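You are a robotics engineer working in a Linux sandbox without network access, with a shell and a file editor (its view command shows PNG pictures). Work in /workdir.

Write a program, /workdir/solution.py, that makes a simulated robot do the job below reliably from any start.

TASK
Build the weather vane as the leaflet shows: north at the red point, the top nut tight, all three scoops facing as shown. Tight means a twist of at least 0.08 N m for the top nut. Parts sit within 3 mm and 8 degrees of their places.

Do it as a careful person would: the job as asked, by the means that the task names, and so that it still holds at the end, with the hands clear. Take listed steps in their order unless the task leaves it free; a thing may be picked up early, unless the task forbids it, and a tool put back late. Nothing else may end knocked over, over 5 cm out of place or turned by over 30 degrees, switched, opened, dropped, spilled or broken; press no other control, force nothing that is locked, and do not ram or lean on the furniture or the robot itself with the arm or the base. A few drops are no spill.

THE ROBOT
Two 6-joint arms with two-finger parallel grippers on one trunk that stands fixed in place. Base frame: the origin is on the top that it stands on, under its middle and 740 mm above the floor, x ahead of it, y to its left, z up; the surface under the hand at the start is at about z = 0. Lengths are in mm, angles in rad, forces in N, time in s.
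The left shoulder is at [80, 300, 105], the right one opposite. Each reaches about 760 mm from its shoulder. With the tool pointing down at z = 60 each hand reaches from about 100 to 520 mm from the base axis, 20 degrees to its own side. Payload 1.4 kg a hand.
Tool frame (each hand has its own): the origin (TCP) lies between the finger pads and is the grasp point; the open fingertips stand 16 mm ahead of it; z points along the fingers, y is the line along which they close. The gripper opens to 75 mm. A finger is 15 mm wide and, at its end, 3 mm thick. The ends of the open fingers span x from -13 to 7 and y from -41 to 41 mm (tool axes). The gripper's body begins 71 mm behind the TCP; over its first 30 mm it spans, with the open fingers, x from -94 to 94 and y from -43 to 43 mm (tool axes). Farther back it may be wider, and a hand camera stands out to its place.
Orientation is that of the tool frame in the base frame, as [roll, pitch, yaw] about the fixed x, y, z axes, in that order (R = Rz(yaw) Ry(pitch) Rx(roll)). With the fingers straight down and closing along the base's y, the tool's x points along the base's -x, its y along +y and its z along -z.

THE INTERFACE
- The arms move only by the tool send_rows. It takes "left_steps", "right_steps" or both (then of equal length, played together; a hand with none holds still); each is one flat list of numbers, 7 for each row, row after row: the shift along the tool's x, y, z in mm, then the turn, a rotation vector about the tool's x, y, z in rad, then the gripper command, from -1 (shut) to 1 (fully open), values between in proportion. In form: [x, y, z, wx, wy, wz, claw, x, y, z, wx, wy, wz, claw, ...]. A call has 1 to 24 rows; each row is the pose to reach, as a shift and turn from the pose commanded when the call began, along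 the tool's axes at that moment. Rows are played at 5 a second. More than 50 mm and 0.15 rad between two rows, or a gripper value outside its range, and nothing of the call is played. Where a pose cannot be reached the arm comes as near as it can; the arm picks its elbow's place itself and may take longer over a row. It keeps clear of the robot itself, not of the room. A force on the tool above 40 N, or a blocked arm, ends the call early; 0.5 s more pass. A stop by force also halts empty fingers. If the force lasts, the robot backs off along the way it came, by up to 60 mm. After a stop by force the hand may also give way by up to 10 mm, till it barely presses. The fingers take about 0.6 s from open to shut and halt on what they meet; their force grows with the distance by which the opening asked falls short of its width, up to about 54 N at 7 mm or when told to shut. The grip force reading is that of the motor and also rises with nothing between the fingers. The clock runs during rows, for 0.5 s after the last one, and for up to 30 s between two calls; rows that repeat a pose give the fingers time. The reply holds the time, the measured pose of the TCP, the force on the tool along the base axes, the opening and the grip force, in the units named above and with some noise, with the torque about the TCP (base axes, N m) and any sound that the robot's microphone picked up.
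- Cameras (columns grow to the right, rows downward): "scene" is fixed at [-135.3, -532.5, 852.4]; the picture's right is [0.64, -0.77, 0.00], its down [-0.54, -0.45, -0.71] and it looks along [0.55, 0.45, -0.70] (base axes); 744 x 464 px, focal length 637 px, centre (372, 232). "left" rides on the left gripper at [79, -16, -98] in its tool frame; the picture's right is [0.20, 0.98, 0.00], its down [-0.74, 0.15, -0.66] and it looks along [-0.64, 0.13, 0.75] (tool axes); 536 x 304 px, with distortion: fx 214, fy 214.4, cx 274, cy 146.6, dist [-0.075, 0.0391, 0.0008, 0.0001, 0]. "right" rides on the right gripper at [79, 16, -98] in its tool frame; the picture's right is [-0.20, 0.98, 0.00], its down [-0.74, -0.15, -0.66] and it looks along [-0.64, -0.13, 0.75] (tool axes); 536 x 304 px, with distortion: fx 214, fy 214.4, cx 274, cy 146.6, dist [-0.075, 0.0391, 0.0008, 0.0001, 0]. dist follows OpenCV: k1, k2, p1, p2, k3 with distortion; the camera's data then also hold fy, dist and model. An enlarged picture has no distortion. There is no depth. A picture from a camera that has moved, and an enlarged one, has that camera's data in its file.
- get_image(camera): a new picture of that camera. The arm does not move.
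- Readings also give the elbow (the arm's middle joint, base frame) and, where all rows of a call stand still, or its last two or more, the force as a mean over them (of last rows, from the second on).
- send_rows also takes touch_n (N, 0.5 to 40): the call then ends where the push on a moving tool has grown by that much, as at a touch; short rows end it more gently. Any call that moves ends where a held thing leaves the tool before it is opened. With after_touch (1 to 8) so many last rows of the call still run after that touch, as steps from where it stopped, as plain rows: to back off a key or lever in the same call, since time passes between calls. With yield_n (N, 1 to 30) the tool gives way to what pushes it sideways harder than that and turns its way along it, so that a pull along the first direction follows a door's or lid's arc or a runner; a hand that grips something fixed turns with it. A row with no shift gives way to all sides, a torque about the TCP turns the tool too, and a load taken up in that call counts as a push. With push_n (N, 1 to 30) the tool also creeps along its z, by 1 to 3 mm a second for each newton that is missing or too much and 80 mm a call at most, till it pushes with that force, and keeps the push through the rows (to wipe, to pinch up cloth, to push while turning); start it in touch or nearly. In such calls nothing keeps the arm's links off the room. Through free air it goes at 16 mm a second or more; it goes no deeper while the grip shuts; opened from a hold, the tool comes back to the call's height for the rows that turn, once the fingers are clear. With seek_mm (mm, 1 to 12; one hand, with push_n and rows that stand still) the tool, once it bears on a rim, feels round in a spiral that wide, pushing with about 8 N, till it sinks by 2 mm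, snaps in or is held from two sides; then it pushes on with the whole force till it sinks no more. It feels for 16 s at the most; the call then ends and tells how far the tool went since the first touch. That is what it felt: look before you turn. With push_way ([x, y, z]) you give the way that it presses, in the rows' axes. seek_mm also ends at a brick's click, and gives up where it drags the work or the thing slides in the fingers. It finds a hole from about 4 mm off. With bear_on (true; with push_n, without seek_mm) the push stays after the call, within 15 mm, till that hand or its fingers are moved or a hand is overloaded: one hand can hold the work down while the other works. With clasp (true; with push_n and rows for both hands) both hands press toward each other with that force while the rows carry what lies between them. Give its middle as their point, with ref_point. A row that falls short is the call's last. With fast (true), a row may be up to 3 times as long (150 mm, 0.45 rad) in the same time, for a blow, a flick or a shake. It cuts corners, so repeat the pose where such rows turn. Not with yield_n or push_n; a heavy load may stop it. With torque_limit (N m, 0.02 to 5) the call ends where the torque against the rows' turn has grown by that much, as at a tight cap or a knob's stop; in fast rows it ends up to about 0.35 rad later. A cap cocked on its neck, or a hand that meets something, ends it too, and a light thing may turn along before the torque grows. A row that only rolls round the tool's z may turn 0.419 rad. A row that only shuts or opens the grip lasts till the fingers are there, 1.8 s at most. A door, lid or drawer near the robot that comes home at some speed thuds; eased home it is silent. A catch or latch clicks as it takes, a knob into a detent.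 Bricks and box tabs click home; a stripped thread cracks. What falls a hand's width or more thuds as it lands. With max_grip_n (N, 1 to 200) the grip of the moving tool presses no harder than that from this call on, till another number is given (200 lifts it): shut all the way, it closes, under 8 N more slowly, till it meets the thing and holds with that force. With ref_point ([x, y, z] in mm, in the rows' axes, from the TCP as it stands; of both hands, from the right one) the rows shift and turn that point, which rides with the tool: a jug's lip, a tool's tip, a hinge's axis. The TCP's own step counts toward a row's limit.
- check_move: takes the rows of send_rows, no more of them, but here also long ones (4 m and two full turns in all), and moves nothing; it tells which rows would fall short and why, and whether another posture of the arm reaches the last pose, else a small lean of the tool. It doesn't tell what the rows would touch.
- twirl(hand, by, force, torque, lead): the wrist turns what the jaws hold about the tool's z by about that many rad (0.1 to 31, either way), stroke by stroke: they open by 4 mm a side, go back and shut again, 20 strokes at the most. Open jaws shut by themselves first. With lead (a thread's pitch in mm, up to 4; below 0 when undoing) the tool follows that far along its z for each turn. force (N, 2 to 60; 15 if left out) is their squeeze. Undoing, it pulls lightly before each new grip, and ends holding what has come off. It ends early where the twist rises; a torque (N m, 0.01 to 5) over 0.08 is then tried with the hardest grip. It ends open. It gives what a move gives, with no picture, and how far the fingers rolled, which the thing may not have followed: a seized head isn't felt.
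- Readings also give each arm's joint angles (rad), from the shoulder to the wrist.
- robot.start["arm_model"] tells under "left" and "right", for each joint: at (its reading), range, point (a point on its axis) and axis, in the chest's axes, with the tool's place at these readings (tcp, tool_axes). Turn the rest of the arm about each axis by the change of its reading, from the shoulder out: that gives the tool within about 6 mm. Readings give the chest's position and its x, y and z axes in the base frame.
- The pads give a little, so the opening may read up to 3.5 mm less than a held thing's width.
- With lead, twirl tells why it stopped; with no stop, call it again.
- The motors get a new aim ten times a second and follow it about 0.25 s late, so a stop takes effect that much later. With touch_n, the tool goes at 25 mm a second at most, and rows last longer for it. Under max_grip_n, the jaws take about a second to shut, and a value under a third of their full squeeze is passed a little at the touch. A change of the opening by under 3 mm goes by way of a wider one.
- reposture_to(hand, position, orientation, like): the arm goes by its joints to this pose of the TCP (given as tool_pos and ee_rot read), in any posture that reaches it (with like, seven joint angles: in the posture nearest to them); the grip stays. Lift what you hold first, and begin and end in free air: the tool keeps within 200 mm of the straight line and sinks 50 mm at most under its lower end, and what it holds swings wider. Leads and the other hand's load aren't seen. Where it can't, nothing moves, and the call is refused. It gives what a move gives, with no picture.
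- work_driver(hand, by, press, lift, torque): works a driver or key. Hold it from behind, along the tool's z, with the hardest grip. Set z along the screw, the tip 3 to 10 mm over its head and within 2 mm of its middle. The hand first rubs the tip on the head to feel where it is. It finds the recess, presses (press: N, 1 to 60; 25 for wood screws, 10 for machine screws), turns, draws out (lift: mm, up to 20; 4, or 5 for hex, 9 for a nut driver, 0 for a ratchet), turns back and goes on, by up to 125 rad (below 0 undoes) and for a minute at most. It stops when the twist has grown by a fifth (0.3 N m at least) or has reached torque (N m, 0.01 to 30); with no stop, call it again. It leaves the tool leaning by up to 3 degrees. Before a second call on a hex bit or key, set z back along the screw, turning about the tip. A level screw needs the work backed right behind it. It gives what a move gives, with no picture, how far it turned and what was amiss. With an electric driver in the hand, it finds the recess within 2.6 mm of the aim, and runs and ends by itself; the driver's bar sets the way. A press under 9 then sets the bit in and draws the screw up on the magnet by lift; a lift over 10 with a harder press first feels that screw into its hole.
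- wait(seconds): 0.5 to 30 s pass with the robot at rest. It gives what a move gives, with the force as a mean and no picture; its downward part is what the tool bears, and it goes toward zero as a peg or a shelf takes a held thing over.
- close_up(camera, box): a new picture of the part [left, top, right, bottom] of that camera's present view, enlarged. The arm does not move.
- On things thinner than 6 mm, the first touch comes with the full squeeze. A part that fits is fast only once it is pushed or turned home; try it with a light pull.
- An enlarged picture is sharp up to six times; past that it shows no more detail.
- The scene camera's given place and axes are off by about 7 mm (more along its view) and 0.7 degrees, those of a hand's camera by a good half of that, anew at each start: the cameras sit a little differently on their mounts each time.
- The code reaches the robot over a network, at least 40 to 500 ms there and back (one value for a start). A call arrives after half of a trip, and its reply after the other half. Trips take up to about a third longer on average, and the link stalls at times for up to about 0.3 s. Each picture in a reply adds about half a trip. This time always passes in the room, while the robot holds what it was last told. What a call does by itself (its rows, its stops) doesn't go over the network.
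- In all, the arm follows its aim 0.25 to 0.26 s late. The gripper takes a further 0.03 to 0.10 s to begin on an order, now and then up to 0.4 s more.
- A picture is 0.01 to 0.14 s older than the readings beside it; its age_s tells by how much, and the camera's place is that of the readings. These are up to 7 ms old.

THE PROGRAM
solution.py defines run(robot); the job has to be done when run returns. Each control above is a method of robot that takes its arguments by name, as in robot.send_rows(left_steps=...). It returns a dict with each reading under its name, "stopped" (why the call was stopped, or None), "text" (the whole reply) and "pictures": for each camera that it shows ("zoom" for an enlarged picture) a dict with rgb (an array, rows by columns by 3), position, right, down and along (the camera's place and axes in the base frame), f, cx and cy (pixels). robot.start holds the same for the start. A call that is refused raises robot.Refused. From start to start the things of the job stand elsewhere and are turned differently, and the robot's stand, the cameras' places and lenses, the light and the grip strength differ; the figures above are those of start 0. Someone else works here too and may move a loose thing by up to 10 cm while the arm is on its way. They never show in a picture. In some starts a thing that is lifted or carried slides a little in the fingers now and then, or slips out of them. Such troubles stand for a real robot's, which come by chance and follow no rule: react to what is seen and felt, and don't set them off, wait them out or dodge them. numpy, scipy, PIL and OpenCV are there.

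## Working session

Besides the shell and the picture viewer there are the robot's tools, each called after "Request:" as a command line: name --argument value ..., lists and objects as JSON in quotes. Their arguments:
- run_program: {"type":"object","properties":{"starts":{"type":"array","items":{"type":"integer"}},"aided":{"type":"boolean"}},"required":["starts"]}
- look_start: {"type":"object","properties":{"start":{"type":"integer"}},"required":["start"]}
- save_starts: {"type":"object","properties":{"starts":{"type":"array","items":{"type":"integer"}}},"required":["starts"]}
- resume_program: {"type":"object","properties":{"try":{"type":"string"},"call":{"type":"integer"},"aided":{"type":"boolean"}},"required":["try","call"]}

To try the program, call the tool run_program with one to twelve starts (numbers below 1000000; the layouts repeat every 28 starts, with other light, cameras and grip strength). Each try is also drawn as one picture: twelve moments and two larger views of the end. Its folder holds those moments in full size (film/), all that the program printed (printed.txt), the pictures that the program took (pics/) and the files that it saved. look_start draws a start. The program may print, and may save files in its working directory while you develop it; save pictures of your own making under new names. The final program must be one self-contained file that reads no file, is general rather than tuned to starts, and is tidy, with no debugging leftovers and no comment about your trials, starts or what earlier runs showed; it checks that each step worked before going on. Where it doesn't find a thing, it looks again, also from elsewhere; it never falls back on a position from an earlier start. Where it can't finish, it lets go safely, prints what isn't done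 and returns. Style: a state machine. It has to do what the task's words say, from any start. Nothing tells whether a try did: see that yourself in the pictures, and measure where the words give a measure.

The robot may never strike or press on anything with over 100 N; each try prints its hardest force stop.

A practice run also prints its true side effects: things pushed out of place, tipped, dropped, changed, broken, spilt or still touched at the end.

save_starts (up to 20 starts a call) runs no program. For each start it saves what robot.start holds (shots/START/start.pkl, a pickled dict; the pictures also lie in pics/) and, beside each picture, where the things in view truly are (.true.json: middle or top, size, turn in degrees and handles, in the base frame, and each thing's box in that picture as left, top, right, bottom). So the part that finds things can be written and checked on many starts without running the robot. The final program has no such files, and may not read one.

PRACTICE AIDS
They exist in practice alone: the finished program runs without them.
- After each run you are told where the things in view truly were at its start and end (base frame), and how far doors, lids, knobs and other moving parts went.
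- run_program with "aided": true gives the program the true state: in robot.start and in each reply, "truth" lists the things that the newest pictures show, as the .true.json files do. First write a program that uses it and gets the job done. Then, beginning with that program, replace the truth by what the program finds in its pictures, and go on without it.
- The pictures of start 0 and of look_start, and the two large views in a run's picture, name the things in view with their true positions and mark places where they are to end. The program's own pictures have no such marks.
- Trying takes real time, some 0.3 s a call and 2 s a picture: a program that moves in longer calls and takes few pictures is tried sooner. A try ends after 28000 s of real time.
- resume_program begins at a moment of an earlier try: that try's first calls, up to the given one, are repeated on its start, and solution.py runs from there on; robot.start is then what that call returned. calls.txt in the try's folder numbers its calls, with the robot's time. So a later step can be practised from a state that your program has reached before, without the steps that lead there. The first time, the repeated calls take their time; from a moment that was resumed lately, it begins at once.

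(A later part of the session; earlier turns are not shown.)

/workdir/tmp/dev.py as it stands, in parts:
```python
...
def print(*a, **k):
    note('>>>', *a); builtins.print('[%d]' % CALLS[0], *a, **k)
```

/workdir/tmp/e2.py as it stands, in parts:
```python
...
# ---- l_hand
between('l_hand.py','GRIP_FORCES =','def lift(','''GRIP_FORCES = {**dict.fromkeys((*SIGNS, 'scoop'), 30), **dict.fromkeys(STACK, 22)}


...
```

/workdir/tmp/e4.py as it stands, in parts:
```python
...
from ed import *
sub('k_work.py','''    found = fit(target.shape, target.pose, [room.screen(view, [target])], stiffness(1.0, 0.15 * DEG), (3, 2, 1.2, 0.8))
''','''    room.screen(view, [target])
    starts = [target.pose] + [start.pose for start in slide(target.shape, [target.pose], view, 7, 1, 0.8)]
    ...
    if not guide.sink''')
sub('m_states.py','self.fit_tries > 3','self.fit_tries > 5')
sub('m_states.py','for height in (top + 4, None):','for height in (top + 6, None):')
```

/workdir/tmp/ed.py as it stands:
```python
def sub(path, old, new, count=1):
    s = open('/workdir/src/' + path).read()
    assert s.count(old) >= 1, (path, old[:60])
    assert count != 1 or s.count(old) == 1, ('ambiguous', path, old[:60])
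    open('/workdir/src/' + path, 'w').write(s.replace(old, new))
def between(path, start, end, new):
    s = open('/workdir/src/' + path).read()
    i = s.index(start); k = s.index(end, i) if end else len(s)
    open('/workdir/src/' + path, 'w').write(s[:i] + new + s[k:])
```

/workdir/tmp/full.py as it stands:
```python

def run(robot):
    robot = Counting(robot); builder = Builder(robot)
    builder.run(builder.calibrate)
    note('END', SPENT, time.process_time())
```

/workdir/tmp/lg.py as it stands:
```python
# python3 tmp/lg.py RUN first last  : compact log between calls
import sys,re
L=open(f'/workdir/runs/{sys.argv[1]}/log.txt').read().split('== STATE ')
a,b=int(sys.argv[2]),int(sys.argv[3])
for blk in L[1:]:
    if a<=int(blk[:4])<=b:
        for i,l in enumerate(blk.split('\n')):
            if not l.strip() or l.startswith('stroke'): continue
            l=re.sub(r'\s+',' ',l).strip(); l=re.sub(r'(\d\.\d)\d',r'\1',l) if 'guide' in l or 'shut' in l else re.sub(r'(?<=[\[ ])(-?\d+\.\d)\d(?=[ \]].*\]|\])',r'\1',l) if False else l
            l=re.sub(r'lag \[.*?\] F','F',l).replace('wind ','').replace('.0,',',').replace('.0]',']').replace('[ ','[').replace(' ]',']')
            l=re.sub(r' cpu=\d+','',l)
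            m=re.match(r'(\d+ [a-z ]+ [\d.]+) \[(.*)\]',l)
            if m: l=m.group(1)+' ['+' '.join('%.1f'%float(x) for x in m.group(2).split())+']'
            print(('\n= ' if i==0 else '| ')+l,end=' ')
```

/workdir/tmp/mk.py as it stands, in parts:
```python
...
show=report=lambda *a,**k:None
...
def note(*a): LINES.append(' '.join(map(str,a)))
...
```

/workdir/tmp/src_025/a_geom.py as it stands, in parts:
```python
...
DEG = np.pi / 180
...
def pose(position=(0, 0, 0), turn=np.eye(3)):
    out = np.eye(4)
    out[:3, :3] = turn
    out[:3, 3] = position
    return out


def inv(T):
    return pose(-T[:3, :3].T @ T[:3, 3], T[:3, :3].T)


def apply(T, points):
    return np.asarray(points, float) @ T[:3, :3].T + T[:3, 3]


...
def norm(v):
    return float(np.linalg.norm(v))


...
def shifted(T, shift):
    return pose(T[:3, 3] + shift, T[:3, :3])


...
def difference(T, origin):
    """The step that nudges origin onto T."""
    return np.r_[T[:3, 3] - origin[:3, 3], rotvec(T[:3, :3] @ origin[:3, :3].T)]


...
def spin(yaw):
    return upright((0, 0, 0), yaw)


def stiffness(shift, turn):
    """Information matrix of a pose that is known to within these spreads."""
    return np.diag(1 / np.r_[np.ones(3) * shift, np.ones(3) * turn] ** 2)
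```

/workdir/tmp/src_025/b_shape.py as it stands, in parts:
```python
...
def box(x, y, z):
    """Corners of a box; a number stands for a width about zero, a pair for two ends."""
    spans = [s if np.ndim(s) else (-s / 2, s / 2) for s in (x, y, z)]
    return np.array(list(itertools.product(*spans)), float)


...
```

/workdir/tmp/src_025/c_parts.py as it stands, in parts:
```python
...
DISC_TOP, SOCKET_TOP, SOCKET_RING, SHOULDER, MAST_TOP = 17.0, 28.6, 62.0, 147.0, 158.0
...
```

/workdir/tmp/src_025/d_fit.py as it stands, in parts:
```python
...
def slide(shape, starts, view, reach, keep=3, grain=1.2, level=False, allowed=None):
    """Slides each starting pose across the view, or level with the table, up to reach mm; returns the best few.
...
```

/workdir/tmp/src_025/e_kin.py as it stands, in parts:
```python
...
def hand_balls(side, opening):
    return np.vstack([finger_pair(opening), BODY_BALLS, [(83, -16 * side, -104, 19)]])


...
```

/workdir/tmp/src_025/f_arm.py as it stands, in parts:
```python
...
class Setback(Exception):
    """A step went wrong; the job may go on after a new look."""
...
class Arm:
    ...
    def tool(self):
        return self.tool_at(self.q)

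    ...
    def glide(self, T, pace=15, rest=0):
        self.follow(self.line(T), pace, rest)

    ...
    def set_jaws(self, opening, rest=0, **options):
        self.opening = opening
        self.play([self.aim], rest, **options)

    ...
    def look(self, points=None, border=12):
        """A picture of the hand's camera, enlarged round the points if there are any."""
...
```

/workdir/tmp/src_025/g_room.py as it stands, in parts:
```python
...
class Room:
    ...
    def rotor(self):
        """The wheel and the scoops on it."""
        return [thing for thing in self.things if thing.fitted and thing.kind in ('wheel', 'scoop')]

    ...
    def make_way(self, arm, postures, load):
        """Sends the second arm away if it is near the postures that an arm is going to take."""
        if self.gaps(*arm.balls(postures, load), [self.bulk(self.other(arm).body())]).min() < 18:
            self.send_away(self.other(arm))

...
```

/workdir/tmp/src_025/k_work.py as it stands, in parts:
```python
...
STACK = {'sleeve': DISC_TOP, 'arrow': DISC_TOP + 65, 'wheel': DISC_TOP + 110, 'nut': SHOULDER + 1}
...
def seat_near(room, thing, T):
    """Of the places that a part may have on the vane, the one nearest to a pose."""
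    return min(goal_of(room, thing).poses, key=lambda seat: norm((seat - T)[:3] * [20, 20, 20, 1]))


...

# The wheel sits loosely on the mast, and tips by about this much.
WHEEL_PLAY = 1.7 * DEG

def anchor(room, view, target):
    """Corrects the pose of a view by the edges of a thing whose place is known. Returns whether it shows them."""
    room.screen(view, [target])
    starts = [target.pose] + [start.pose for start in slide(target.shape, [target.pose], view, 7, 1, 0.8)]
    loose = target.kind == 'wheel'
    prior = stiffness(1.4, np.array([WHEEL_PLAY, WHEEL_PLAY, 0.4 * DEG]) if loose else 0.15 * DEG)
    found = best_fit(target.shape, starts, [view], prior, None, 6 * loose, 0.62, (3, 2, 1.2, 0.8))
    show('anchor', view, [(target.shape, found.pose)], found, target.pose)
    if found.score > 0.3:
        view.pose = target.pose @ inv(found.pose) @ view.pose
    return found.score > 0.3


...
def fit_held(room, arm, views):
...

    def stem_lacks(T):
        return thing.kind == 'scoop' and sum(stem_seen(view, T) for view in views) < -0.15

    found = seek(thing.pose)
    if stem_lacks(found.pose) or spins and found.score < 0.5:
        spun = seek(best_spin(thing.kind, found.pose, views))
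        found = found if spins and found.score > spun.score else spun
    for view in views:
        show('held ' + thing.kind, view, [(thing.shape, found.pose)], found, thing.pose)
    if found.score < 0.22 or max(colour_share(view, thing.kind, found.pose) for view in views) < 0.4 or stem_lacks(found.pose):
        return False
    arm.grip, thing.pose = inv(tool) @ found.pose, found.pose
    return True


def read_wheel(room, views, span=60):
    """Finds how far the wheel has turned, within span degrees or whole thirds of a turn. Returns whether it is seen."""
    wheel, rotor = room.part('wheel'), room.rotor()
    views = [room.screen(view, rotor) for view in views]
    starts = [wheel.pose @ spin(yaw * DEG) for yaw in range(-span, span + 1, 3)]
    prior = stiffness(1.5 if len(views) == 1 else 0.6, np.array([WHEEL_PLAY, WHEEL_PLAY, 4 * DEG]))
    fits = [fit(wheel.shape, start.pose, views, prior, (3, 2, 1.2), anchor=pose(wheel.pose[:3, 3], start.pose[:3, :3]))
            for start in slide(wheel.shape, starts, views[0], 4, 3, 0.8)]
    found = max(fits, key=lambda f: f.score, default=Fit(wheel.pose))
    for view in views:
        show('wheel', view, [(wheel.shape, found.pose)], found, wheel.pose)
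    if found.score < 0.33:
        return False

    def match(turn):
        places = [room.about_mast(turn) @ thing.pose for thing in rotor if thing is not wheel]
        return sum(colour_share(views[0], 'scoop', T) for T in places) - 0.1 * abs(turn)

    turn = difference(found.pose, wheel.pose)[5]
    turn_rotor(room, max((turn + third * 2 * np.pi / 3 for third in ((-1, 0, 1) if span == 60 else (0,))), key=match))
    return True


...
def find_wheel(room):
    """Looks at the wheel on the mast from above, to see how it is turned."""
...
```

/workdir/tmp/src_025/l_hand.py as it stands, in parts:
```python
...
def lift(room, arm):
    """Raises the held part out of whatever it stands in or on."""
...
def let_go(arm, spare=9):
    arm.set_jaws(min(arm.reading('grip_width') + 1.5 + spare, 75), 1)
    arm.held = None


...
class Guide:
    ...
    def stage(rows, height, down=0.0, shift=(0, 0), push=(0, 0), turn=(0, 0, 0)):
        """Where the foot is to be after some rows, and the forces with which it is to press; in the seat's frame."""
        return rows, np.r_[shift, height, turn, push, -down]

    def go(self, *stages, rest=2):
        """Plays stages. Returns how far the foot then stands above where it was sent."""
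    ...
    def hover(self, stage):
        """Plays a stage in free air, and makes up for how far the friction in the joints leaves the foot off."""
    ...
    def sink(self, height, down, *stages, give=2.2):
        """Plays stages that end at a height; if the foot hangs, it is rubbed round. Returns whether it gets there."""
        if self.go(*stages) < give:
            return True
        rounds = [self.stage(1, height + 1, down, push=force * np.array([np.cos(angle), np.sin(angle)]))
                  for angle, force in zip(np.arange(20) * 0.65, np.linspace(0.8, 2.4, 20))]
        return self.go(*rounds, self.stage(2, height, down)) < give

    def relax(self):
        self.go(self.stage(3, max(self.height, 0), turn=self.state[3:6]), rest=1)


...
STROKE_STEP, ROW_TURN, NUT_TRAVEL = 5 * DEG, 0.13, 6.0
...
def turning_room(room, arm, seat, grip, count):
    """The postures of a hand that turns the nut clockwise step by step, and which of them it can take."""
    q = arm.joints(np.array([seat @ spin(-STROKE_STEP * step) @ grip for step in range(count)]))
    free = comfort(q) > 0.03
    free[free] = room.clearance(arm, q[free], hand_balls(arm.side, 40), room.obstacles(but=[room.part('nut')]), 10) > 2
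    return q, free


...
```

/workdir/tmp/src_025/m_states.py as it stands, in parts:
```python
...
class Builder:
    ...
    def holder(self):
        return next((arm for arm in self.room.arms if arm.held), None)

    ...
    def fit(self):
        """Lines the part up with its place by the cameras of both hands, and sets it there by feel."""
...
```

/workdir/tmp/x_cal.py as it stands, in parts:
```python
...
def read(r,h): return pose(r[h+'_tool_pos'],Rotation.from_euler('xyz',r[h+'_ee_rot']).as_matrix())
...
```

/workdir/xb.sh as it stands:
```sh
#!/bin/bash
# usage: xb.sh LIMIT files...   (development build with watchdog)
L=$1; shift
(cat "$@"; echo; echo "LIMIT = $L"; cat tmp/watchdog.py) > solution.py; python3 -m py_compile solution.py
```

```bash
cd /workdir && python3 tmp/lg.py 025_start123 435 462 | grep -v "_take_\|_prepare_\|_locate_" | cut -c1-1500; echo; echo ------; python3 tmp/lg.py 025_start126 515 560 | grep -v "_take_\|_prepare_\|_locate_" | cut -c1-1500
```

```text
= 0438_carry_scoop t=894 | truth 439 scoop [343, -225, 36] 175.0 76 | 146 held scoop 0.46 [0.8 0.2 -0.9 0.4 0.7 -0.6] 
= 0441_fit_scoop t=906 | truth 444 scoop [323, 65, 201] 90.0 0 | 147 wheel 0.60 [-1.4 -0.3 0.5 0.1 0.0 -0.1] | 148 wheel 0.60 [-1.4 -0.3 0.5 0.1 0.0 -0.1] | 149 anchor 0.69 [-1.7 -0.2 0.7 0.0 0.1 -0.1] | 150 anchor 0.58 [-0.3 -0.2 -0.5 0.3 1.3 0.0] | 151 held scoop 0.47 [-0.8 0.7 -0.1 -0.2 -0.8 -0.5] | 152 held scoop 0.47 [-0.8 0.7 -0.1 -0.2 -0.8 -0.5] | truth 447 scoop [322, 67, 193] 90.0 1 | 153 wheel 0.56 [-0.5 -1.2 -0.0 -0.3 0.7 -2.2] | 154 wheel 0.56 [-0.5 -1.2 -0.0 -0.3 0.7 -2.2] | 155 anchor 0.58 [-0.6 -0.3 0.6 0.0 0.6 0.1] | 156 anchor 0.68 [-0.3 -1.2 -0.4 0.2 1.7 0.1] | 157 held scoop 0.43 [-2.7 0.8 -0.2 0.9 -0.3 -1.7] | 158 held scoop 0.43 [-2.7 0.8 -0.2 0.9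 -0.3 -1.7] | [449 t922] guide [18. 0.] h=18.7 F [-1.6 -5.5 -2.8] w 38.6 25.2 [7.6 1.9 18.5 -8. 17.9 0.2] | [450 t923] guide [18. 0.] h=19.3 F [-0.9 -3.1 -1.6] w 38.6 26.3 [9.8 3.1 19.1 -7.9 17.9 0.1] | [451 t928] guide [8. -3.] h=4.7 F [-0.9 3.5 3.8] w 38.6 26.5 [1.6 1.1 4.7 0.2 0.4 0] | [452 t931] guide [0 -3] h=3.2 F [-0.3 1.5 4.8] w 38.6 25.8 [1.3 0.6 3.1 0.4 -0.5 -0.1] | [453 t936] guide [0 -3] h=2.4 F [-0.3 0.6 4.1] w 38.6 25.8 [0.4 0.3 2.3 0.2 -0.4 -0.2] | >>> Setback: the scoop does not go in. 
= 0453_recover_scoop t=936 | truth 456 scoop [327, 66, 187] 90.0 6 | 159 wheel 0.77 [-1.2 -0.3 0.2 0.1 -0.2 1.7] 
= 0456_carry_scoop t=944 | 160 held scoop 0.48 [2.4 -1.3 0.0 -0.8 6.2 1.6] 
= 0458_fit_scoop t=947 | truth 460 scoop [325, 67, 196] 90.0 1 | 161 wheel 0.56 [-0.7 -0.5 0.3 -0.2 -1.9 0.8] | 162 wheel 0.56 [-0.7 -0.5 0.3 -0.2 -1.9 0.8] | 163 anchor 0.73 [-0.1 0.3 1.6 -0.4 0.2 -0.1] | 164 anchor 0.67 [-1.2 -0.4 0.1 -0.2 -0.2 -0.1] | 165 held scoop 0.42 [-0.8 0.6 -0.4 0.0 -0.9 0.2] | 166 held scoop 0.42 [-0.8 0.6 -0.4 0.0 -0.9 0.2] | 167 wheel 0.58 [-0.8 -0.6 0.3 -0.2 -2.0 0.1] | 168 wheel 0.58 [-0.8 -0.6 0.3 -0.2 -2.0 0.1] | 169 anchor 0.75 [-0.3 0.2 1.5 -0.5 0.2 -0.1] | 170 anchor 0.65 [-0.9 -0.7 -0.0 -0.1 -0.0 -0.2] | 171 held scoop 0.41 [-0.7 0.3 -0.0 -0.0 -0.0 0.1] | 172 held scoop 0.41 [-0.7 0.3 -0.0 -0.0 -0.0 0.1] | [465 t959] guide [18. 0.] h=20.6 F [0.7 0.3 2.1] w 38.6 26.1 [-8.3 -2.8 16.1 9.6 -17.7 -0.1] | [466 t960] guide [18. 0.] h=19.0 F [1.1 0.6 0.4] w 38.6 25.9 [-9.3 -4.6 14.4 9.4 -18.0 0] | [467 t962] guide [18. 0.] h=17.2 F [0.0 -0.8 1.1] w 38.6 25.8 [-9.0 -4.4 12.7 9.1 -17.9 -0] | [468 t967] guide [8. -3.] h=-4.3 F [-0.2 -0.9 0.9] w 38.6 26.0 [-3.0 -0.1 -4.1 -1.8 0.8 0.6] | [469 t969] guide [0 -3] h=-4.5 F [-0.4 0.4 3.1] w 38.6 25.7 [-2.7 0.1 -4.4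 -1.4 0.5 0.5] | [470 t971] guide [0. -4.5] h=-5.1 F [-0.5 -0.0 4.3] w 38.6 25.8 [-2.6 -0.2 -5.0 -0.9 0.2 0.3] | [471 t972] guide [0. -0.] h=-3.6 F [-1. 1.7 -0.1] w 38.6 26.3 [-1.5 -0.3 -3.6 -0.6 0.0 0] 

------

= 0518_carry_scoop t=1136 | truth 519 scoop [486, -321, 33] -142.0 55 | 184 held scoop 0.62 [-0.4 1.1 0.4 -1.8 1.6 -0.2] 
= 0521_fit_scoop t=1143 | truth 523 scoop [237, 56, 199] 123.0 1 | 185 wheel 0.52 [0.8 -0.8 0.1 1.8 -0.7 -0.0] | 186 wheel 0.52 [0.8 -0.8 0.1 1.8 -0.7 -0.0] | 187 anchor 0.49 [-1.1 -0.8 0.3 1.6 -1.0 -0.2] | 188 anchor 0.71 [0.7 -0.9 0.3 1.6 -0.4 -0.0] | 189 held scoop 0.46 [0.0 3.2 -1.6 -1.3 -0.1 -0.6] | 190 held scoop 0.46 [0.0 3.2 -1.6 -1.3 -0.1 -0.6] | truth 526 scoop [234, 55, 188] 124.0 1 | 191 wheel 0.37 [0.3 0.2 0.5 1.4 -1.1 -2.6] | 192 wheel 0.37 [0.3 0.2 0.5 1.4 -1.1 -2.6] | 193 anchor 0.44 [0.2 -0.0 0.4 1.5 -0.6 -0.2] | 194 anchor 0.64 [2.0 -2.1 0.7 0.1 -0.6 0.2] | 195 held scoop 0.39 [-1.4 -0.8 1.3 0.8 1.2 0.2] | 196 held scoop 0.39 [-1.4 -0.8 1.3 0.8 1.2 0.2] | [528 t1159] guide [18. 0.] h=16.5 F [1.4 1.9 1.8] w 38.1 27.7 [-5.7 -7.9 12.2 16.6 -10.3 0.2] | [529 t1164] guide [8. -3.] h=9.4 F [-1.3 -2.2 2] w 38.1 27.5 [-2.6 -2.1 9.4 0.0 0.0 0.4] | [530 t1167] guide [0 -3] h=8.8 F [0.5 0.3 7] w 38.1 27.8 [-1.1 -0.2 8.7 0.6 -0.4 0.1] | [531 t1172] guide [0 -3] h=8.3 F [0.5 0.5 5.7] w 38.1 27.7 [-0.8 4.6 8.1 1.6 -0.1 0.3] | >>> Setback: the scoop does not go in. 
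= 0531_recover_scoop t=1172 | truth 534 scoop [239, 61, 198] 122.0 3 | 197 wheel 0.52 [-1.2 -0.9 -0.2 1.2 -0.8 1.6] 
= 0534_carry_scoop t=1180 | 198 held scoop 0.61 [1.3 -2.3 0.3 0.6 -1.1 0.1] 
= 0537_fit_scoop t=1187 | truth 539 scoop [235, 58, 199] 123.0 1 | 199 wheel 0.40 [-0.1 -0.6 0.7 1.3 -0.7 -1.4] | 200 wheel 0.40 [-0.1 -0.6 0.7 1.3 -0.7 -1.4] | 201 anchor 0.55 [-0.9 -1.4 0.6 1.4 -0.7 0.7] | 202 anchor 0.64 [1.6 -2.2 0.5 0.5 -0.4 0.0] | 203 held scoop 0.43 [0.5 3.7 -1.6 -0.5 0.8 -0.8] | 204 held scoop 0.43 [0.5 3.7 -1.6 -0.5 0.8 -0.8] | truth 542 scoop [236, 56, 191] 122.0 1 | 205 wheel 0.50 [1.1 -1.5 0.7 1.8 -0.5 1.3] | 206 wheel 0.50 [1.1 -1.5 0.7 1.8 -0.5 1.3] | 207 anchor 0.58 [-1.1 -0.8 0.9 1.5 -0.7 -0.1] | 208 anchor 0.68 [1.1 -1.6 0.8 1.6 -0.5 -0.1] | 209 held scoop 0.48 [-0.8 -0.1 -0.5 -1.2 -0.5 0.3] | 210 held scoop 0.48 [-0.8 -0.1 -0.5 -1.2 -0.5 0.3] | [544 t1202] guide [18. 0.] h=18.8 F [-2.7 -2.5 -2.8] w 38.1 27.5 [9.0 1.7 18.7 -2.2 19.4 -0.1] | [545 t1208] guide [8. -3.] h=8.4 F [1.5 2.6 4.3] w 38.1 27.4 [4.5 1.6 8.3 0.0 -0.1 -0.2] | [546 t1210] guide [0 -3] h=7.6 F [0.9 1.5 5.8] w 38.1 27.4 [3.8 1.6 7.4 0.9 -0.8 -0.1] | [547 t1215] guide [0 -3] h=6.9 F [0.8 1.2 5.6] w 38.1 28.0 [-1.9 4.9 6.7 1.6 -0.1 0.2] | >>> Setback: the scoop does not go in. 
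= 0547_recover_scoop t=1215 | truth 550 scoop [230, -54, 170] -125.0 1 | truth 550 scoop [235, 59, 198] 124.0 4 | base shift 0.53 [0.61 0.44 0. 0. 0. 0.07] | 211 wheel 0.61 [-0.2 -0.6 0.7 1.1 -0.6 -7.8] 
= 0552_carry_scoop t=1227 | 212 held scoop 0.59 [0.5 -3.5 1.8 1.6 -0.5 0.2] 
= 0555_fit_scoop t=1235 | truth 557 scoop [245, 63, 198] 115.0 1 | 213 wheel 0.45 [0.9 -1.3 0.4 0.6 -0.8 -0.2] | 214 wheel 0.45 [0.9 -1.3 0.4 0.6 -0.8 -0.2] | 215 anchor 0.58 [-2.0 -1.3 0.7 0.6 -0.6 0.1] | 216 anchor 0.65 [0.9 -1.4 0.4 0.5 -0.3 0.1] | 217 held scoop 0.48 [0.3 2.2 -1.1 -0.0 -0.1 -0.3] | 218 held scoop 0.48 [0.3 2.2 -1.1 -0.0 -0.1 -0.3] | truth 560 scoop [244, 61, 190] 115.0 0 | 219 wheel 0.34 [-0.4 -0.3 0.8 0.3 -0.3 -1.6] | 220 wheel 0.34 [-0.4 -0.3 0.8 0.3 -0.3 -1.6] | 221 anchor 0.49 [-0.9 -1.0 0.6 0.4 -0.1 0.0] | 222 anchor 0.58 [1.5 -2.5 0.7 -0.5 -0.3 0.1] | 223 held scoop 0.46 [-2.2 -0.8 1.5 1.2 -0.5 0.5] | 224 held scoop 0.46 [-2.2 -0.8 1.5 1.2 -0.5 0.5] | [562 t1251] guide [18. 0.] h=16.7 F [0.6 2.8 1.5] w 38.1 27.3 [-8.5 0.6 12.3 -1.3 -19.7 -0.] | [563 t1252] guide [18. 0.] h=17.0 F [0.4 0.7 0] w 38.1 27.8 [-9.0 0.7 12.6 -1.3 -19.7 0] | [564 t1253] guide [18. 0.] h=18.1 F [0.1 1.0 0.1] w 38.1 27.4 [-9.1 0.1 13.7 -1.1 -19.8 0.1] | [565 t1259] guide [8. -3.] h=3.8 F [-2.0 -2.0 -1.4] w 38.1 27.6 [-6.2 -2.2 3.9 -1.0 0.4 0.8] | [566 t1261] guide [0 -3] h=-0.4 F [0.5 2.2 3.6] w 38.1 27.3 [-3.0 -1.3 -0.2 -0.8 0.7 0.6] | [567 t1263] guide [0. -4.5] h=-1.2 F [-0.1 1.2 3.2] w 38.1 27.1 [-3.1 -1.2 -1.0 -0.6 0.5 0.7] | [568 t1264] guide [0. -0.] h=-0.2 F [-0.8 -0.3 -0.3] w 38.1 27.6 [-2.1 -0.8 -0.1 -0.4 0.0 0.4] 
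```

```bash
cd /workdir && grep -n "STATE.*nut" runs/025_start113/log.txt | head -20; python3 tmp/lg.py 025_start113 385 420 | cut -c1-1300
```

```text
296:== STATE 0291_locate_nut t=600 cpu=133
298:== STATE 0294_prepare_nut t=606 cpu=133
300:== STATE 0294_take_nut t=606 cpu=134
303:== STATE 0304_carry_nut t=625 cpu=135
306:== STATE 0306_fit_nut t=630 cpu=135
322:== STATE 0315_recover_nut t=651 cpu=139
323:== STATE 0316_carry_nut t=653 cpu=140
326:== STATE 0318_fit_nut t=654 cpu=140
342:== STATE 0328_recover_nut t=670 cpu=143
345:== STATE 0332_carry_nut t=677 cpu=143
349:== STATE 0335_recover_nut t=684 cpu=145
350:== STATE 0336_carry_nut t=686 cpu=145
363:== STATE 0339_recover_nut t=691 cpu=146
364:== STATE 0340_carry_nut t=694 cpu=146
366:== STATE 0341_put_down_nut t=694 cpu=148
370:== STATE 0343_recover_nut t=702 cpu=148
373:== STATE 0343_recover_nut t=702 cpu=148
374:== STATE 0343_carry_nut t=702 cpu=148
377:== STATE 0345_put_down_nut t=702 cpu=150
380:== STATE 0350_locate_nut t=716 cpu=151

= 0419_recover_nut t=865 
= 0419_choose_nut t=865 
= 0419_locate_nut t=865 | 178 survey | 179 lead nut 0.28 [11.6 -5.2 -17.5 0.6 -4.1 -4.2] | 180 survey | 181 survey | 182 survey | 183 survey | 184 survey | 185 lead nut 0.39 [-15.6 0.7 -1.2 -12.8 75.4 15.8] | 186 survey | 187 survey | 188 survey | 189 survey | 190 survey | 191 lead nut 0.34 [-9.2 -24.2 -4.6 -13.1 95.9 13.8] | 192 survey | 193 survey | 194 survey | 195 survey | 196 survey | 197 survey | 198 survey | 199 survey | 200 lead nut 0.29 [-10.3 0.9 15.4 -7.5 -177.8 2.4] | 201 survey | 202 survey | 203 survey | >>> Setback: the nut is not found. 
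```

```bash
cd /workdir && sed -n 326,384p runs/025_start113/log.txt | cut -c1-230; python3 - <<'EOF'
import re
L=open('/workdir/runs/025_start113/calls.txt').read().split('\n')
for l in L[326:336]: print(l[:260])
EOF
```

```text
== STATE 0318_fit_nut t=654 cpu=140
136 anchor 0.72 [-0.71 -0.24  0.17  0.02  0.03  0.01]
137 anchor 0.52 [0.44 0.27 0.3  0.01 0.05 0.  ]
138 held nut 0.64 [ 1.1   1.17 -1.17  0.24 -0.31  0.01]
139 held nut 0.64 [ 1.1   1.17 -1.17  0.24 -0.31  0.01]
     truth 323 top nut [320.0, -50.0, 186.0] 148.0 1
140 anchor 0.66 [-0.73 -0.38  0.02  0.02  0.01  0.  ]
141 anchor 0.60 [0.56 0.41 0.25 0.03 0.03 0.02]
142 held nut 0.62 [-0.13 -0.31  0.2  -0.16 -0.14 -0.02]
143 held nut 0.62 [-0.13 -0.31  0.2  -0.16 -0.14 -0.02]
  [325 t664] guide [13. -0.] h=12.4 lag [-0.85 -0.65 -0.59 -0.5   0.27 -0.01] F [1.87 1.87 2.49] w 24.9 17.7 [-0.98 -0.93 12.42 -0.51  0.26 -0.01]  
  [326 t665] guide [13. -0.] h=12.9 lag [-1.04 -1.19 -0.5  -0.42  0.19 -0.01] F [-1.27 -1.07 -2.07] w 24.9 17.4 [-0.45 -0.77 12.93 -0.42  0.19 -0.01]  
  [327 t668] guide [ 6.5 -2.5] h=4.9 lag [ 4.03  4.36  8.12  1.28 -1.58  0.03] F [0.22 0.25 2.29] w 24.9 17.4 [-0.51 -0.67  4.89 -0.76  0.42 -0.04]  
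  [328 t670] guide [ 4.59 -2.5 ] h=5.0 lag [0. 0. 0. 0. 0. 0.] F [1.7 1.9 6.4] w 24.9 18.0 [ -0.81  -0.3    4.98  -0.11   0.4  -49.44]  

>>> Setback: the right arm was held up (out of reach).
== STATE 0328_recover_nut t=670 cpu=143
     truth 332 top nut [320.0, -50.0, 176.0] 99.0 0
base shift 0.55 [-3.37 -0.36  0.    0.    0.    0.04]
== STATE 0332_carry_nut t=677 cpu=143
144 held nut 0.61 [-0.06  0.17  0.24  0.84 -1.4   0.04]

>>> Setback: the right arm was held up (it touches something).
== STATE 0335_recover_nut t=684 cpu=145
== STATE 0336_carry_nut t=686 cpu=145
     truth 337 north sign [349.0, -48.0, 51.0] -72.0 0
     truth 337 east sign [309.0, -127.0, 51.0] -162.0 0
     truth 337 south sign [231.0, -87.0, 51.0] -72.0 0
     truth 337 west sign [270.0, -9.0, 51.0] 18.0 0
     truth 337 mast sleeve [289.0, -67.0, 61.0] 55.0 0
     truth 337 wind arrow [289.0, -67.0, 116.0] 179.0 0
     truth 337 three-armed wheel [305.0, -68.0, 148.0] -1.0 0
     truth 337 top nut [290.0, -68.0, 176.0] 148.0 0
     truth 337 compass base [290.0, -68.0, 90.0] -72.0 0
145 held nut 0.62 [ 0.21  0.67 -1.1   7.4  -6.56 -0.14]

>>> Setback: the right arm was held up (it touches something).
== STATE 0339_recover_nut t=691 cpu=146
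== STATE 0340_carry_nut t=694 cpu=146
146 held nut 0.64 [ 2.42  2.47 -1.05 10.03 -8.86 -0.29]
== STATE 0341_put_down_nut t=694 cpu=148
  !! call 343 send_rows stopped in row 4 (right hand): the held thing left the tool; the commanded pose is now the measured one ['stopped in row 4 (right hand): the held thing left the tool; the commanded pose is now the measured 

>>> Setback: the right arm was held up (stopped in row 4 (right hand): the held thing left the tool; the commanded pose is now the measured one).
== STATE 0343_recover_nut t=702 cpu=148

>>> Setback: the right arm cannot reach that far.
== STATE 0343_recover_nut t=702 cpu=148
== STATE 0343_carry_nut t=702 cpu=148
147 held nut 0.34 [  1.11   2.66   3.91 -25.82  22.08  -0.96]
148 held nut 0.28 [ 4.73  5.33  7.79 -7.93  7.   -0.29]
== STATE 0345_put_down_nut t=702 cpu=150
  [347 t711] guide [ 0 -1] h=0.8 lag [-1.02  0.15  1.91 -0.22 -0.04  0.17] F [-0.67 -0.24  0.58] w 0.1 0.0 [-2.21 -0.58  0.77 -0.36  0.24  0.17]  
  [348 t713] guide [ 0.77 -0.  ] h=-0.1 lag [-2.06 -0.72 -0.9  -0.43  0.39  0.17] F [-0.9  0.4 -0.4] w 0.1 0.0 [-2.27 -1.   -0.09 -0.44  0.39  0.17]  
== STATE 0350_locate_nut t=716 cpu=151
149 lead nut 0.06 [  1.52 -25.12 -11.12  -0.15   0.02  -0.46]
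150 survey 
151 lead nut 0.25 [-7.88  3.7   1.75 -9.45 -3.13 -2.14]
152 lead nut 0.28 [   7.02    0.78   -3.41  119.67   20.28 -113.9 ]
327 667.7 s send_rows
328 670.0 s send_rows
329 671.8 s send_rows
330 674.4 s send_rows
331 677.3 s send_rows
332 677.4 s close_up
333 677.7 s close_up
334 681.7 s send_rows
335 684.0 s send_rows
336 685.9 s send_rows
```

```bash
cd /workdir && cat > tmp/e1.py <<'EOF'
exec(open('/workdir/tmp/ed.py').read())
# wheel play only with scoops on it
between('k_work.py', '# The wheel sits loosely on the mast', 'def anchor(', '''def play_of(room, thing):
    """By how much a thing may tip: the wheel sits loosely on the mast, and gives way to the weight of a scoop."""
    return (1.7 if thing.kind == 'wheel' and len(room.rotor()) > 1 else 0.15) * DEG


def landmark(room, thing):
    """What the place of a part is measured against."""
    return room.part('wheel') if thing.kind in ('nut', 'scoop') else room.base


''')
sub('k_work.py', '''    loose = target.kind == 'wheel'
    prior = stiffness(1.4, np.array([WHEEL_PLAY, WHEEL_PLAY, 0.4 * DEG]) if loose else 0.15 * DEG)
''', '''    loose, play = target.kind == 'wheel', play_of(room, target)
    prior = stiffness(1.4, np.array([play, play, (0.4 if loose else 0.15) * DEG]))
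''')
between('k_work.py', '''    starts = [wheel.pose @ spin(yaw * DEG) for yaw in range(-span''', '''    for view in views:
        show('wheel\'''', '''    starts = [wheel.pose @ spin(yaw * DEG) for yaw in range(-span, span + 1, 3)]
    starts = [wheel.pose] + [start.pose for start in slide(wheel.shape, starts, views[0], 4, 3, 0.8)]
    play = play_of(room, wheel)
    prior = stiffness(1.5 if len(views) == 1 else 0.6, np.array([play, play, 4 * DEG]))
    fits = [fit(wheel.shape, start, views, prior, (3, 2, 1.2), anchor=pose(wheel.pose[:3, 3], start[:3, :3])) for start in starts]
    found = max(fits, key=lambda f: f.score - 0.08 * abs(difference(f.pose, wheel.pose)[5]) / (span * DEG))
''')
sub('k_work.py', '''    target = room.part('wheel') if thing.kind == 'scoop' else room.base
    points = np.vstack([thing.corners, apply(thing.pose, box(50, 50, (-20, 0)))])
    if thing.kind in ('scoop', 'wheel'):
''', '''    on_top = thing.kind in ('wheel', 'nut', 'scoop')
    points = np.vstack([thing.corners, apply(thing.pose, box(50, 50, (-20, 0)))])
    if on_top:
''')
sub('k_work.py', '''    if thing.kind in ('scoop', 'wheel') and not read_wheel(room, [view]):
        return None
    anchor(room, view, target)
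''', '''    if on_top and not read_wheel(room, [view]):
        return None
    anchor(room, view, landmark(room, thing))
''')
sub('k_work.py', '''def side_view(''', '''def in_socket(room, arm, looker, foot):
    """Whether the foot of the held part has gone down in its socket rather than beside it; the wheel may have swung aside."""
    if arm.held.kind == 'scoop':
        read_wheel(room, [looker.look(room.part('wheel').corners)], 24)
    part = arm.tool @ arm.grip
    miss = ((part - seat_near(room, arm.held, part)) @ foot)[:2, 3]
    note('in socket', miss)
    return norm(miss) < 5.5


def side_view(''')
between('l_hand.py', 'def lift(', 'def let_go(', '''def lift(room, arm):
    """Raises the held part out of whatever it stands in or on. One that holds fast on the mast is left there."""
    thing, start = arm.held, arm.tool
    part = start @ arm.grip
    local = apply(inv(room.base.pose), part[:3, 3])
    if thing.kind not in STACK or norm(local[:2]) > 8:
        arm.glide(shifted(start, 20 * (part[:3, 2] if part[2, 2] > 0.96 else Z)), 5, 1)
    elif local[2] < MAST_TOP + 4:
        arm.glide(shifted(start, 18 * Z), 5, 1)
        if arm.tool[2, 3] < start[2, 3] + 5:
            arm.glide(start, 5, 1)
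            let_go(arm)
            thing.pose, thing.fitted = part, True
            raise Setback(f'the {thing.kind} holds fast on the mast')
        arm.glide(shifted(start, max(MAST_TOP + 10 - local[2], 18) * Z), 5, 1)


''')
between('l_hand.py', '''    guide.hover(stage(1, top + 3))
    if not guide.sink(top - 3.5''', 'def plan_strokes', '''    postures, free = turning_room(room, arm, shifted(seat, NUT_TRAVEL * Z), inv(arm.grip), 20)
    steps = max(np.argmin(np.r_[free, False]) - 1, 0)
    room.make_way(arm, postures[:steps + 1], hand_balls(arm.side, 40))
    guide.hover(stage(1, top + 3))
    if not guide.sink(top - 3.5, 2.5, stage(5, top - 2, 1), stage(4, top - 3.5, 2.5), give=1.6):
        return False
    with contextlib.suppress(Setback):
        guide.go(stage(int(steps * STROKE_STEP / ROW_TURN) + 1, guide.height - 0.3, 2.5, turn=-steps * STROKE_STEP * Z))
        guide.relax()
    return True


''')
sub('m_states.py', '''            if self.thing.kind == 'scoop':
                find_wheel(room)
''', '''            if landmark(room, self.thing).kind == 'wheel':
                find_wheel(room)
''')
sub('m_states.py', '''            seat = seat_near(room, thing, pose(thing.last))
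            if norm(apply(seat, thing.shape.middle) - thing.last) < 40:
                thing.pose, thing.fitted = seat, True
''', '''            thing.pose, thing.fitted = seat_near(room, thing, pose(thing.last)), True
''')
sub('m_states.py', '''        target = room.part('wheel') if thing.kind == 'scoop' else room.base
''', '''        target = landmark(room, thing)
''')
sub('m_states.py', '''ways[(self.fit_tries - 1) % len(ways)])
''', '''ways[(self.fit_tries - 1) % len(ways)]) and in_socket(room, arm, lookers[0], foot)
''')
sub('m_states.py', '''        if holder and holder.empty:
''', '''        if holder:
            holder.set_jaws(0, 6)
        if holder and holder.empty:
''')
sub('m_states.py', '''        if self.failed in (self.fit, self.check, self.tighten) and self.setbacks[thing] % 2 == 0:''',
 '''        if self.failed == self.locate or self.failed in (self.fit, self.check, self.tighten) and self.setbacks[thing] % 2 == 0:''')
sub('m_states.py', '''        if self.failed == self.fit and thing.kind == 'scoop':''', '''        if self.failed == self.fit and landmark(room, thing).kind == 'wheel':''')
EOF
python3 tmp/e1.py && grep -n "WHEEL_PLAY" src/*.py; cat src/h_cal.py | sed -n 95,144p; cat tmp/m_start0/../mk.py | head -70
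```

```text
            if found:
                note_base(arm, view, found)
                return calibrate(room, found.pose)
    raise Setback('the base was not found')


def learn_arm(room, arm, count=6):
    """Looks at the base in postures that differ as much as they can, to learn the arm's errors."""
    tried = [q for q, _, _ in arm.sightings]

    def sameness(q):
        return -np.min([np.linalg.norm((q - old) * [1, 1, 1, 1, 0.8, 0.6], axis=1) for old in tried or [arm.q]], 0)

    for _ in range(2 * count):
        if len(arm.sightings) >= count:
            return
        base = room.base.pose
        points = apply(base, np.vstack([ring(80, DISC_TOP + 1, 12), [[0, 0, MAST_TOP + 1]]]))
        eyes, _, _, distance = room.around(base[:3, 3] + 50 * Z, (210, 330), (20 * DEG, 70 * DEG))
        sure = len(arm.sightings) > 1
        if not room.visit(arm, points, eyes, distance / 400, margin=22 if sure else 29, taste=sameness if sure else None):
            continue
        tried.append(arm.q)
        view = room.screen(arm.look(points, 10 if sure else 30), [room.base])
        turns = (0,) if sure else (-5 * DEG, 0, 5 * DEG)
        sight = base[:3, 3] - view.eye
        guesses = [shifted(turned_about(base, base[:3, 3], unit(sight) * turn), sight * share)
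                   for turn in turns for share in ((0,) if sure else (-0.04, 0, 0.04))]
        found = fit_base(view, guesses, 15 if sure else 45)
        note('base', arm.name, round(found.score, 2), difference(found.pose, base) * [1, 1, 1, 57, 57, 57])
        if found.score > 0.42:
            note_base(arm, view, found)
            calibrate(room, base)
    if len(arm.sightings) < 3:
        raise Setback(f'the {arm.name} camera does not find the base')


def follow_base(room, arm):
    """Looks whether the base has been shifted, and with it all that stands on it."""
    base = room.base.pose
    points = apply(base, ring(80, DISC_TOP + 1, 12))
    eyes, _, _, distance = room.around(base[:3, 3], (270, 400), (35 * DEG, 75 * DEG))
    if room.visit(arm, points, eyes, distance / 400, margin=25):
        found = fit_base(room.screen(arm.look(points, 30), [room.base]), [base], 45)
        place = upright((*found.pose[:2, 3], BOARD_TOP), azimuth(found.pose[:3, 0]))
        step = difference(place, base)
        note('base shift', round(found.score, 2), step * [1, 1, 1, 57, 57, 57])
        if found.score > 0.42 and (norm(step[:3]) > 3 or abs(step[5]) > 1.5 * DEG):
            for thing in [room.base] + [thing for thing in room.things if thing.fitted]:
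                thing.pose = place @ inv(base) @ thing.pose
# kinematic dry run of the state machine: python3 mk.py STATE.pkl   (run inside a scratch folder)
import sys,glob,pickle,time; sys.path[:0]=['/workdir/tmp']
from mock import Mock
for _f in sorted(glob.glob('/workdir/src/*.py'))+['/workdir/tmp/dev.py']: exec(compile(open(_f).read(),_f,'exec'))
show=report=lambda *a,**k:None
LINES=[]
print=builtins.print
def note(*a): LINES.append(' '.join(map(str,a)))
CUR=['']; SPENT={}; LAST=[time.process_time()]
def checkpoint(b,state):
    SPENT[CUR[0]]=SPENT.get(CUR[0],0)+time.process_time()-LAST[0]; LAST[0]=time.process_time(); CUR[0]=state.__name__; B[0]=b; STROKES[0]=0
B=[None]; STROKES=[0]
class M(Mock):
    def send_rows(s,**k):
        r=Mock.send_rows(s,**k)
        for h in ('left','right'):
            if h+'_steps' in k:
                r[h+'_wrist_torque']=[0,0,0]
                if k[h+'_steps'][-1]==-1:
                    arm=B[0].room.arms[h=='right']
                    r[h+'_grip_width']=25 if CUR[0]=='tighten' else 0 if CUR[0]=='turn' else B[0].plan.width-1.5
                    if CUR[0]=='tighten': STROKES[0]+=1; r[h+'_wrist_torque']=[0,0,0.2*(B[0].room.part('nut').pose[2,3]<159.1)]
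        return r
survey=lambda *a,**k:None
def inspect(room,thing):
    centre, size = thing.centre, norm(thing.shape.half)
    for arm in sorted(room.arms, key=lambda a: norm(centre[:2] - [60, 300 * a.side])):
        eyes, _, elevation, distance = room.around(centre, (150 + size / 2, 300), (30 * DEG, 80 * DEG))
        if room.visit(arm, thinned(thing.corners, 12) + 3 * Z, eyes, distance / 200 + np.abs(elevation - 55 * DEG), margin=18, subject=[thing]): break
    return True
look_at=lambda room,arm,thing:thing.pose
def fit_held(room,arm,views):
    arm.held.pose=arm.tool@arm.grip; return True
read_wheel=lambda *a:True
anchor=lambda *a:True
sight_fitted=lambda room,arm,thing:Fit(thing.pose,.8)
_pi=plug_in; plug_in=lambda *a:_pi(*a) or True
_sv=side_view
def side_view(*a):
    r=_sv(*a)
    if len(r)<2: note('NO SIDE VIEW')
    return r
def setup(path):
    m=M(0); st=pickle.load(open(path,'rb'))
    for h,a in zip(('left','right'),st['arms']):
        m.r[h+'_tool_pos']=list(a['aim'][:3,3]); m.r[h+'_ee_rot']=list(Rotation.from_matrix(a['aim'][:3,:3]).as_euler('xyz')); m.r[h+'_grip_width']=a['opening']
        m.M[h]=a['mount']
    m.start=m.r; b=Builder(m); b.room,_=load(m,path); b.calibrated=True
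    return m,b

def layout(n):
    m,b=setup('/workdir/runs/018_start56/cal.pkl'); room=b.room; tr=all_truth(n); rnd=np.random.default_rng(n)
    room.things=[Thing(k,SHAPES[k]) for k in ORDER]
    c=[t for t in tr if 'base' in t['name']][0]['centre']; room.set_base(upright((c[0],c[1],11))); used=[]
    for th in room.things:
        c=[t for t in tr if th.kind in t['name'] and not any(t is u for u in used)]
        if not c:
            th.pose=laid(th.shape,rot(Y*-75*DEG) if th.kind=='scoop' else np.eye(3),np.array([300+50*len(used)%150,-330,11.])); used.append(None); note('GUESS',th.kind); continue
        t=c[0]; used.append(t); place=np.r_[t['centre'][:2],t['foot_top_z'][0]]
        if th.kind=='scoop':
            th.pose=laid(th.shape,rot(Z*(t['yaw']+90)*DEG)@rot(-Y*t['tilt']*DEG),place)
            if t['tilt']>20: th.pose=laid(th.shape,th.pose[:3,:3],np.r_[place[:2],room.floor(place)])
        elif th.kind=='sleeve' and t['tilt']>45: th.pose=laid(th.shape,rot(Z*t['yaw']*DEG)@rot(Y*np.pi/2),np.r_[place[:2],t['centre'][2]-9])
        elif th.kind=='wheel': th.pose=upright(np.r_[place[:2],max(place[2],room.floor(place))],t['yaw']*DEG)
        else: th.pose=laid(th.shape,rot(Z*(t['yaw']*DEG+(np.pi/2 if th.kind in SIGNS else 0))),place)
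    return m,b
def summary(tag,m):
    odd=[l for l in LINES if l and not l.startswith('stroke') and (not l.startswith('plan') or not l.endswith(' plan') or float(l.split()[4])>2.8)]
    print(tag,'t%.0f'%m.r['clock'],{k:round(v) for k,v in SPENT.items() if v>12} or '','; '.join(l.replace('plan ','').replace(' turn 0.0','').replace(' plan','').replace('cost ','').replace('lean ','/').replace('left','L').replace('right','R') for l in odd),flush=True)
if __name__=='__main__':
```

```bash
cd /workdir/tmp/m_start0 && (timeout 250 python3 ../mk.py 15 16 19 20 21 22 > /tmp/a.txt 2>&1 & timeout 250 python3 ../mk.py 23 24 26 27 0 1 > /tmp/b.txt 2>&1; wait; cat /tmp/a.txt /tmp/b.txt | cut -c1-400); cd /workdir; ./xb.sh 3000 src/*.py tmp/dev.py tmp/full.py; cp -r src tmp/src_026
```

```text
The weather vane is built.
15 t739  in socket [-0.05  0.07]; in socket [-0.06  0.05]; in socket [-0.07  0.05]; in socket [-0.05  0.06]; in socket [-0.02 -0.03]; scoop R 4.6 /116_relay; in socket [-0.02 -0.04]; in socket [-0.02 -0.04]
The weather vane is built.
16 t788  GUESS scoop; in socket [-0.04  0.08]; in socket [-0.05  0.06]; in socket [-0.06  0.06]; in socket [-0.04  0.06]; in socket [ 0.   -0.04]; scoop R 5.1 /83_relay; in socket [-0.04 -0.02]; in socket [-0.04 -0.02]
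The weather vane is built.
19 t752  in socket [-0.05  0.07]; in socket [-0.06  0.05]; in socket [-0.07  0.05]; in socket [-0.05  0.06]; in socket [-0.02 -0.03]; in socket [-0.04 -0.02]; in socket [-0.03 -0.03]
The weather vane is built.
20 t744  in socket [-0.05  0.07]; in socket [-0.06  0.05]; in socket [-0.07  0.05]; in socket [-0.05  0.06]; in socket [-0.01 -0.04]; in socket [-0.03 -0.03]; in socket [-0.04 -0.02]
The weather vane is built.
21 t738  GUESS scoop; in socket [-0.04  0.08]; in socket [-0.05  0.06]; in socket [-0.06  0.06]; in socket [-0.04  0.06]; scoop R 4.8 /52 turn -30.0; scoop R 4.1 /52; in socket [-0.01 -0.04]; in socket [-0.03 -0.02]; in socket [-0.04 -0.02]
The weather vane is built.
22 t770  in socket [-0.05  0.07]; in socket [-0.06  0.05]; in socket [-0.07  0.05]; in socket [-0.05  0.06]; scoop R 5.1 /111_relay; in socket [-0.   -0.05]; scoop R 4.4 /116_relay; in socket [-0.07  0.  ]; in socket [-0.03 -0.03]
The weather vane is built.
23 t748  in socket [-0.04  0.07]; in socket [-0.04  0.04]; in socket [-0.05  0.06]; in socket [-0.03  0.04]; in socket [-0.01 -0.04]; scoop R 5.8 /97_relay; in socket [-0.03 -0.01]; in socket [-0.03 -0.02]
The weather vane is built.
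24 t752  in socket [-0.05  0.07]; in socket [-0.05  0.04]; in socket [-0.06  0.06]; in socket [-0.04  0.06]; in socket [-0.01 -0.03]; scoop R 6.4 /120_handover; in socket [-0.02  0.02]; scoop R 5.9 /83_relay; in socket [-0.02 -0.02]
The weather vane is built.
26 t731  in socket [-0.05  0.07]; in socket [-0.05  0.04]; in socket [-0.06  0.06]; in socket [-0.04  0.06]; in socket [-0.01 -0.04]; in socket [-0.02 -0.03]; in socket [-0.01 -0.04]
The weather vane is built.
27 t720  in socket [-0.05  0.07]; in socket [-0.06  0.05]; in socket [-0.07  0.05]; in socket [-0.05  0.06]; scoop R 3.0 /45; in socket [-0.01 -0.03]; scoop R 3.1 /90 turn -80.0; in socket [-0.02 -0.03]; in socket [-0.02 -0.02]
The weather vane is built.
0 t721  in socket [-0.05  0.07]; in socket [-0.05  0.04]; in socket [-0.06  0.06]; in socket [-0.04  0.06]; in socket [-0.05 -0.01]; in socket [-0.02 -0.02]; in socket [-0.01 -0.04]
The weather vane is built.
1 t743  in socket [-0.04  0.07]; in socket [-0.04  0.04]; in socket [-0.05  0.06]; in socket [-0.03  0.04]; in socket [-0.02 -0.03]; scoop R 4.8 /116_relay; in socket [-0.04  0.01]; in socket [-0.02 -0.03]
```

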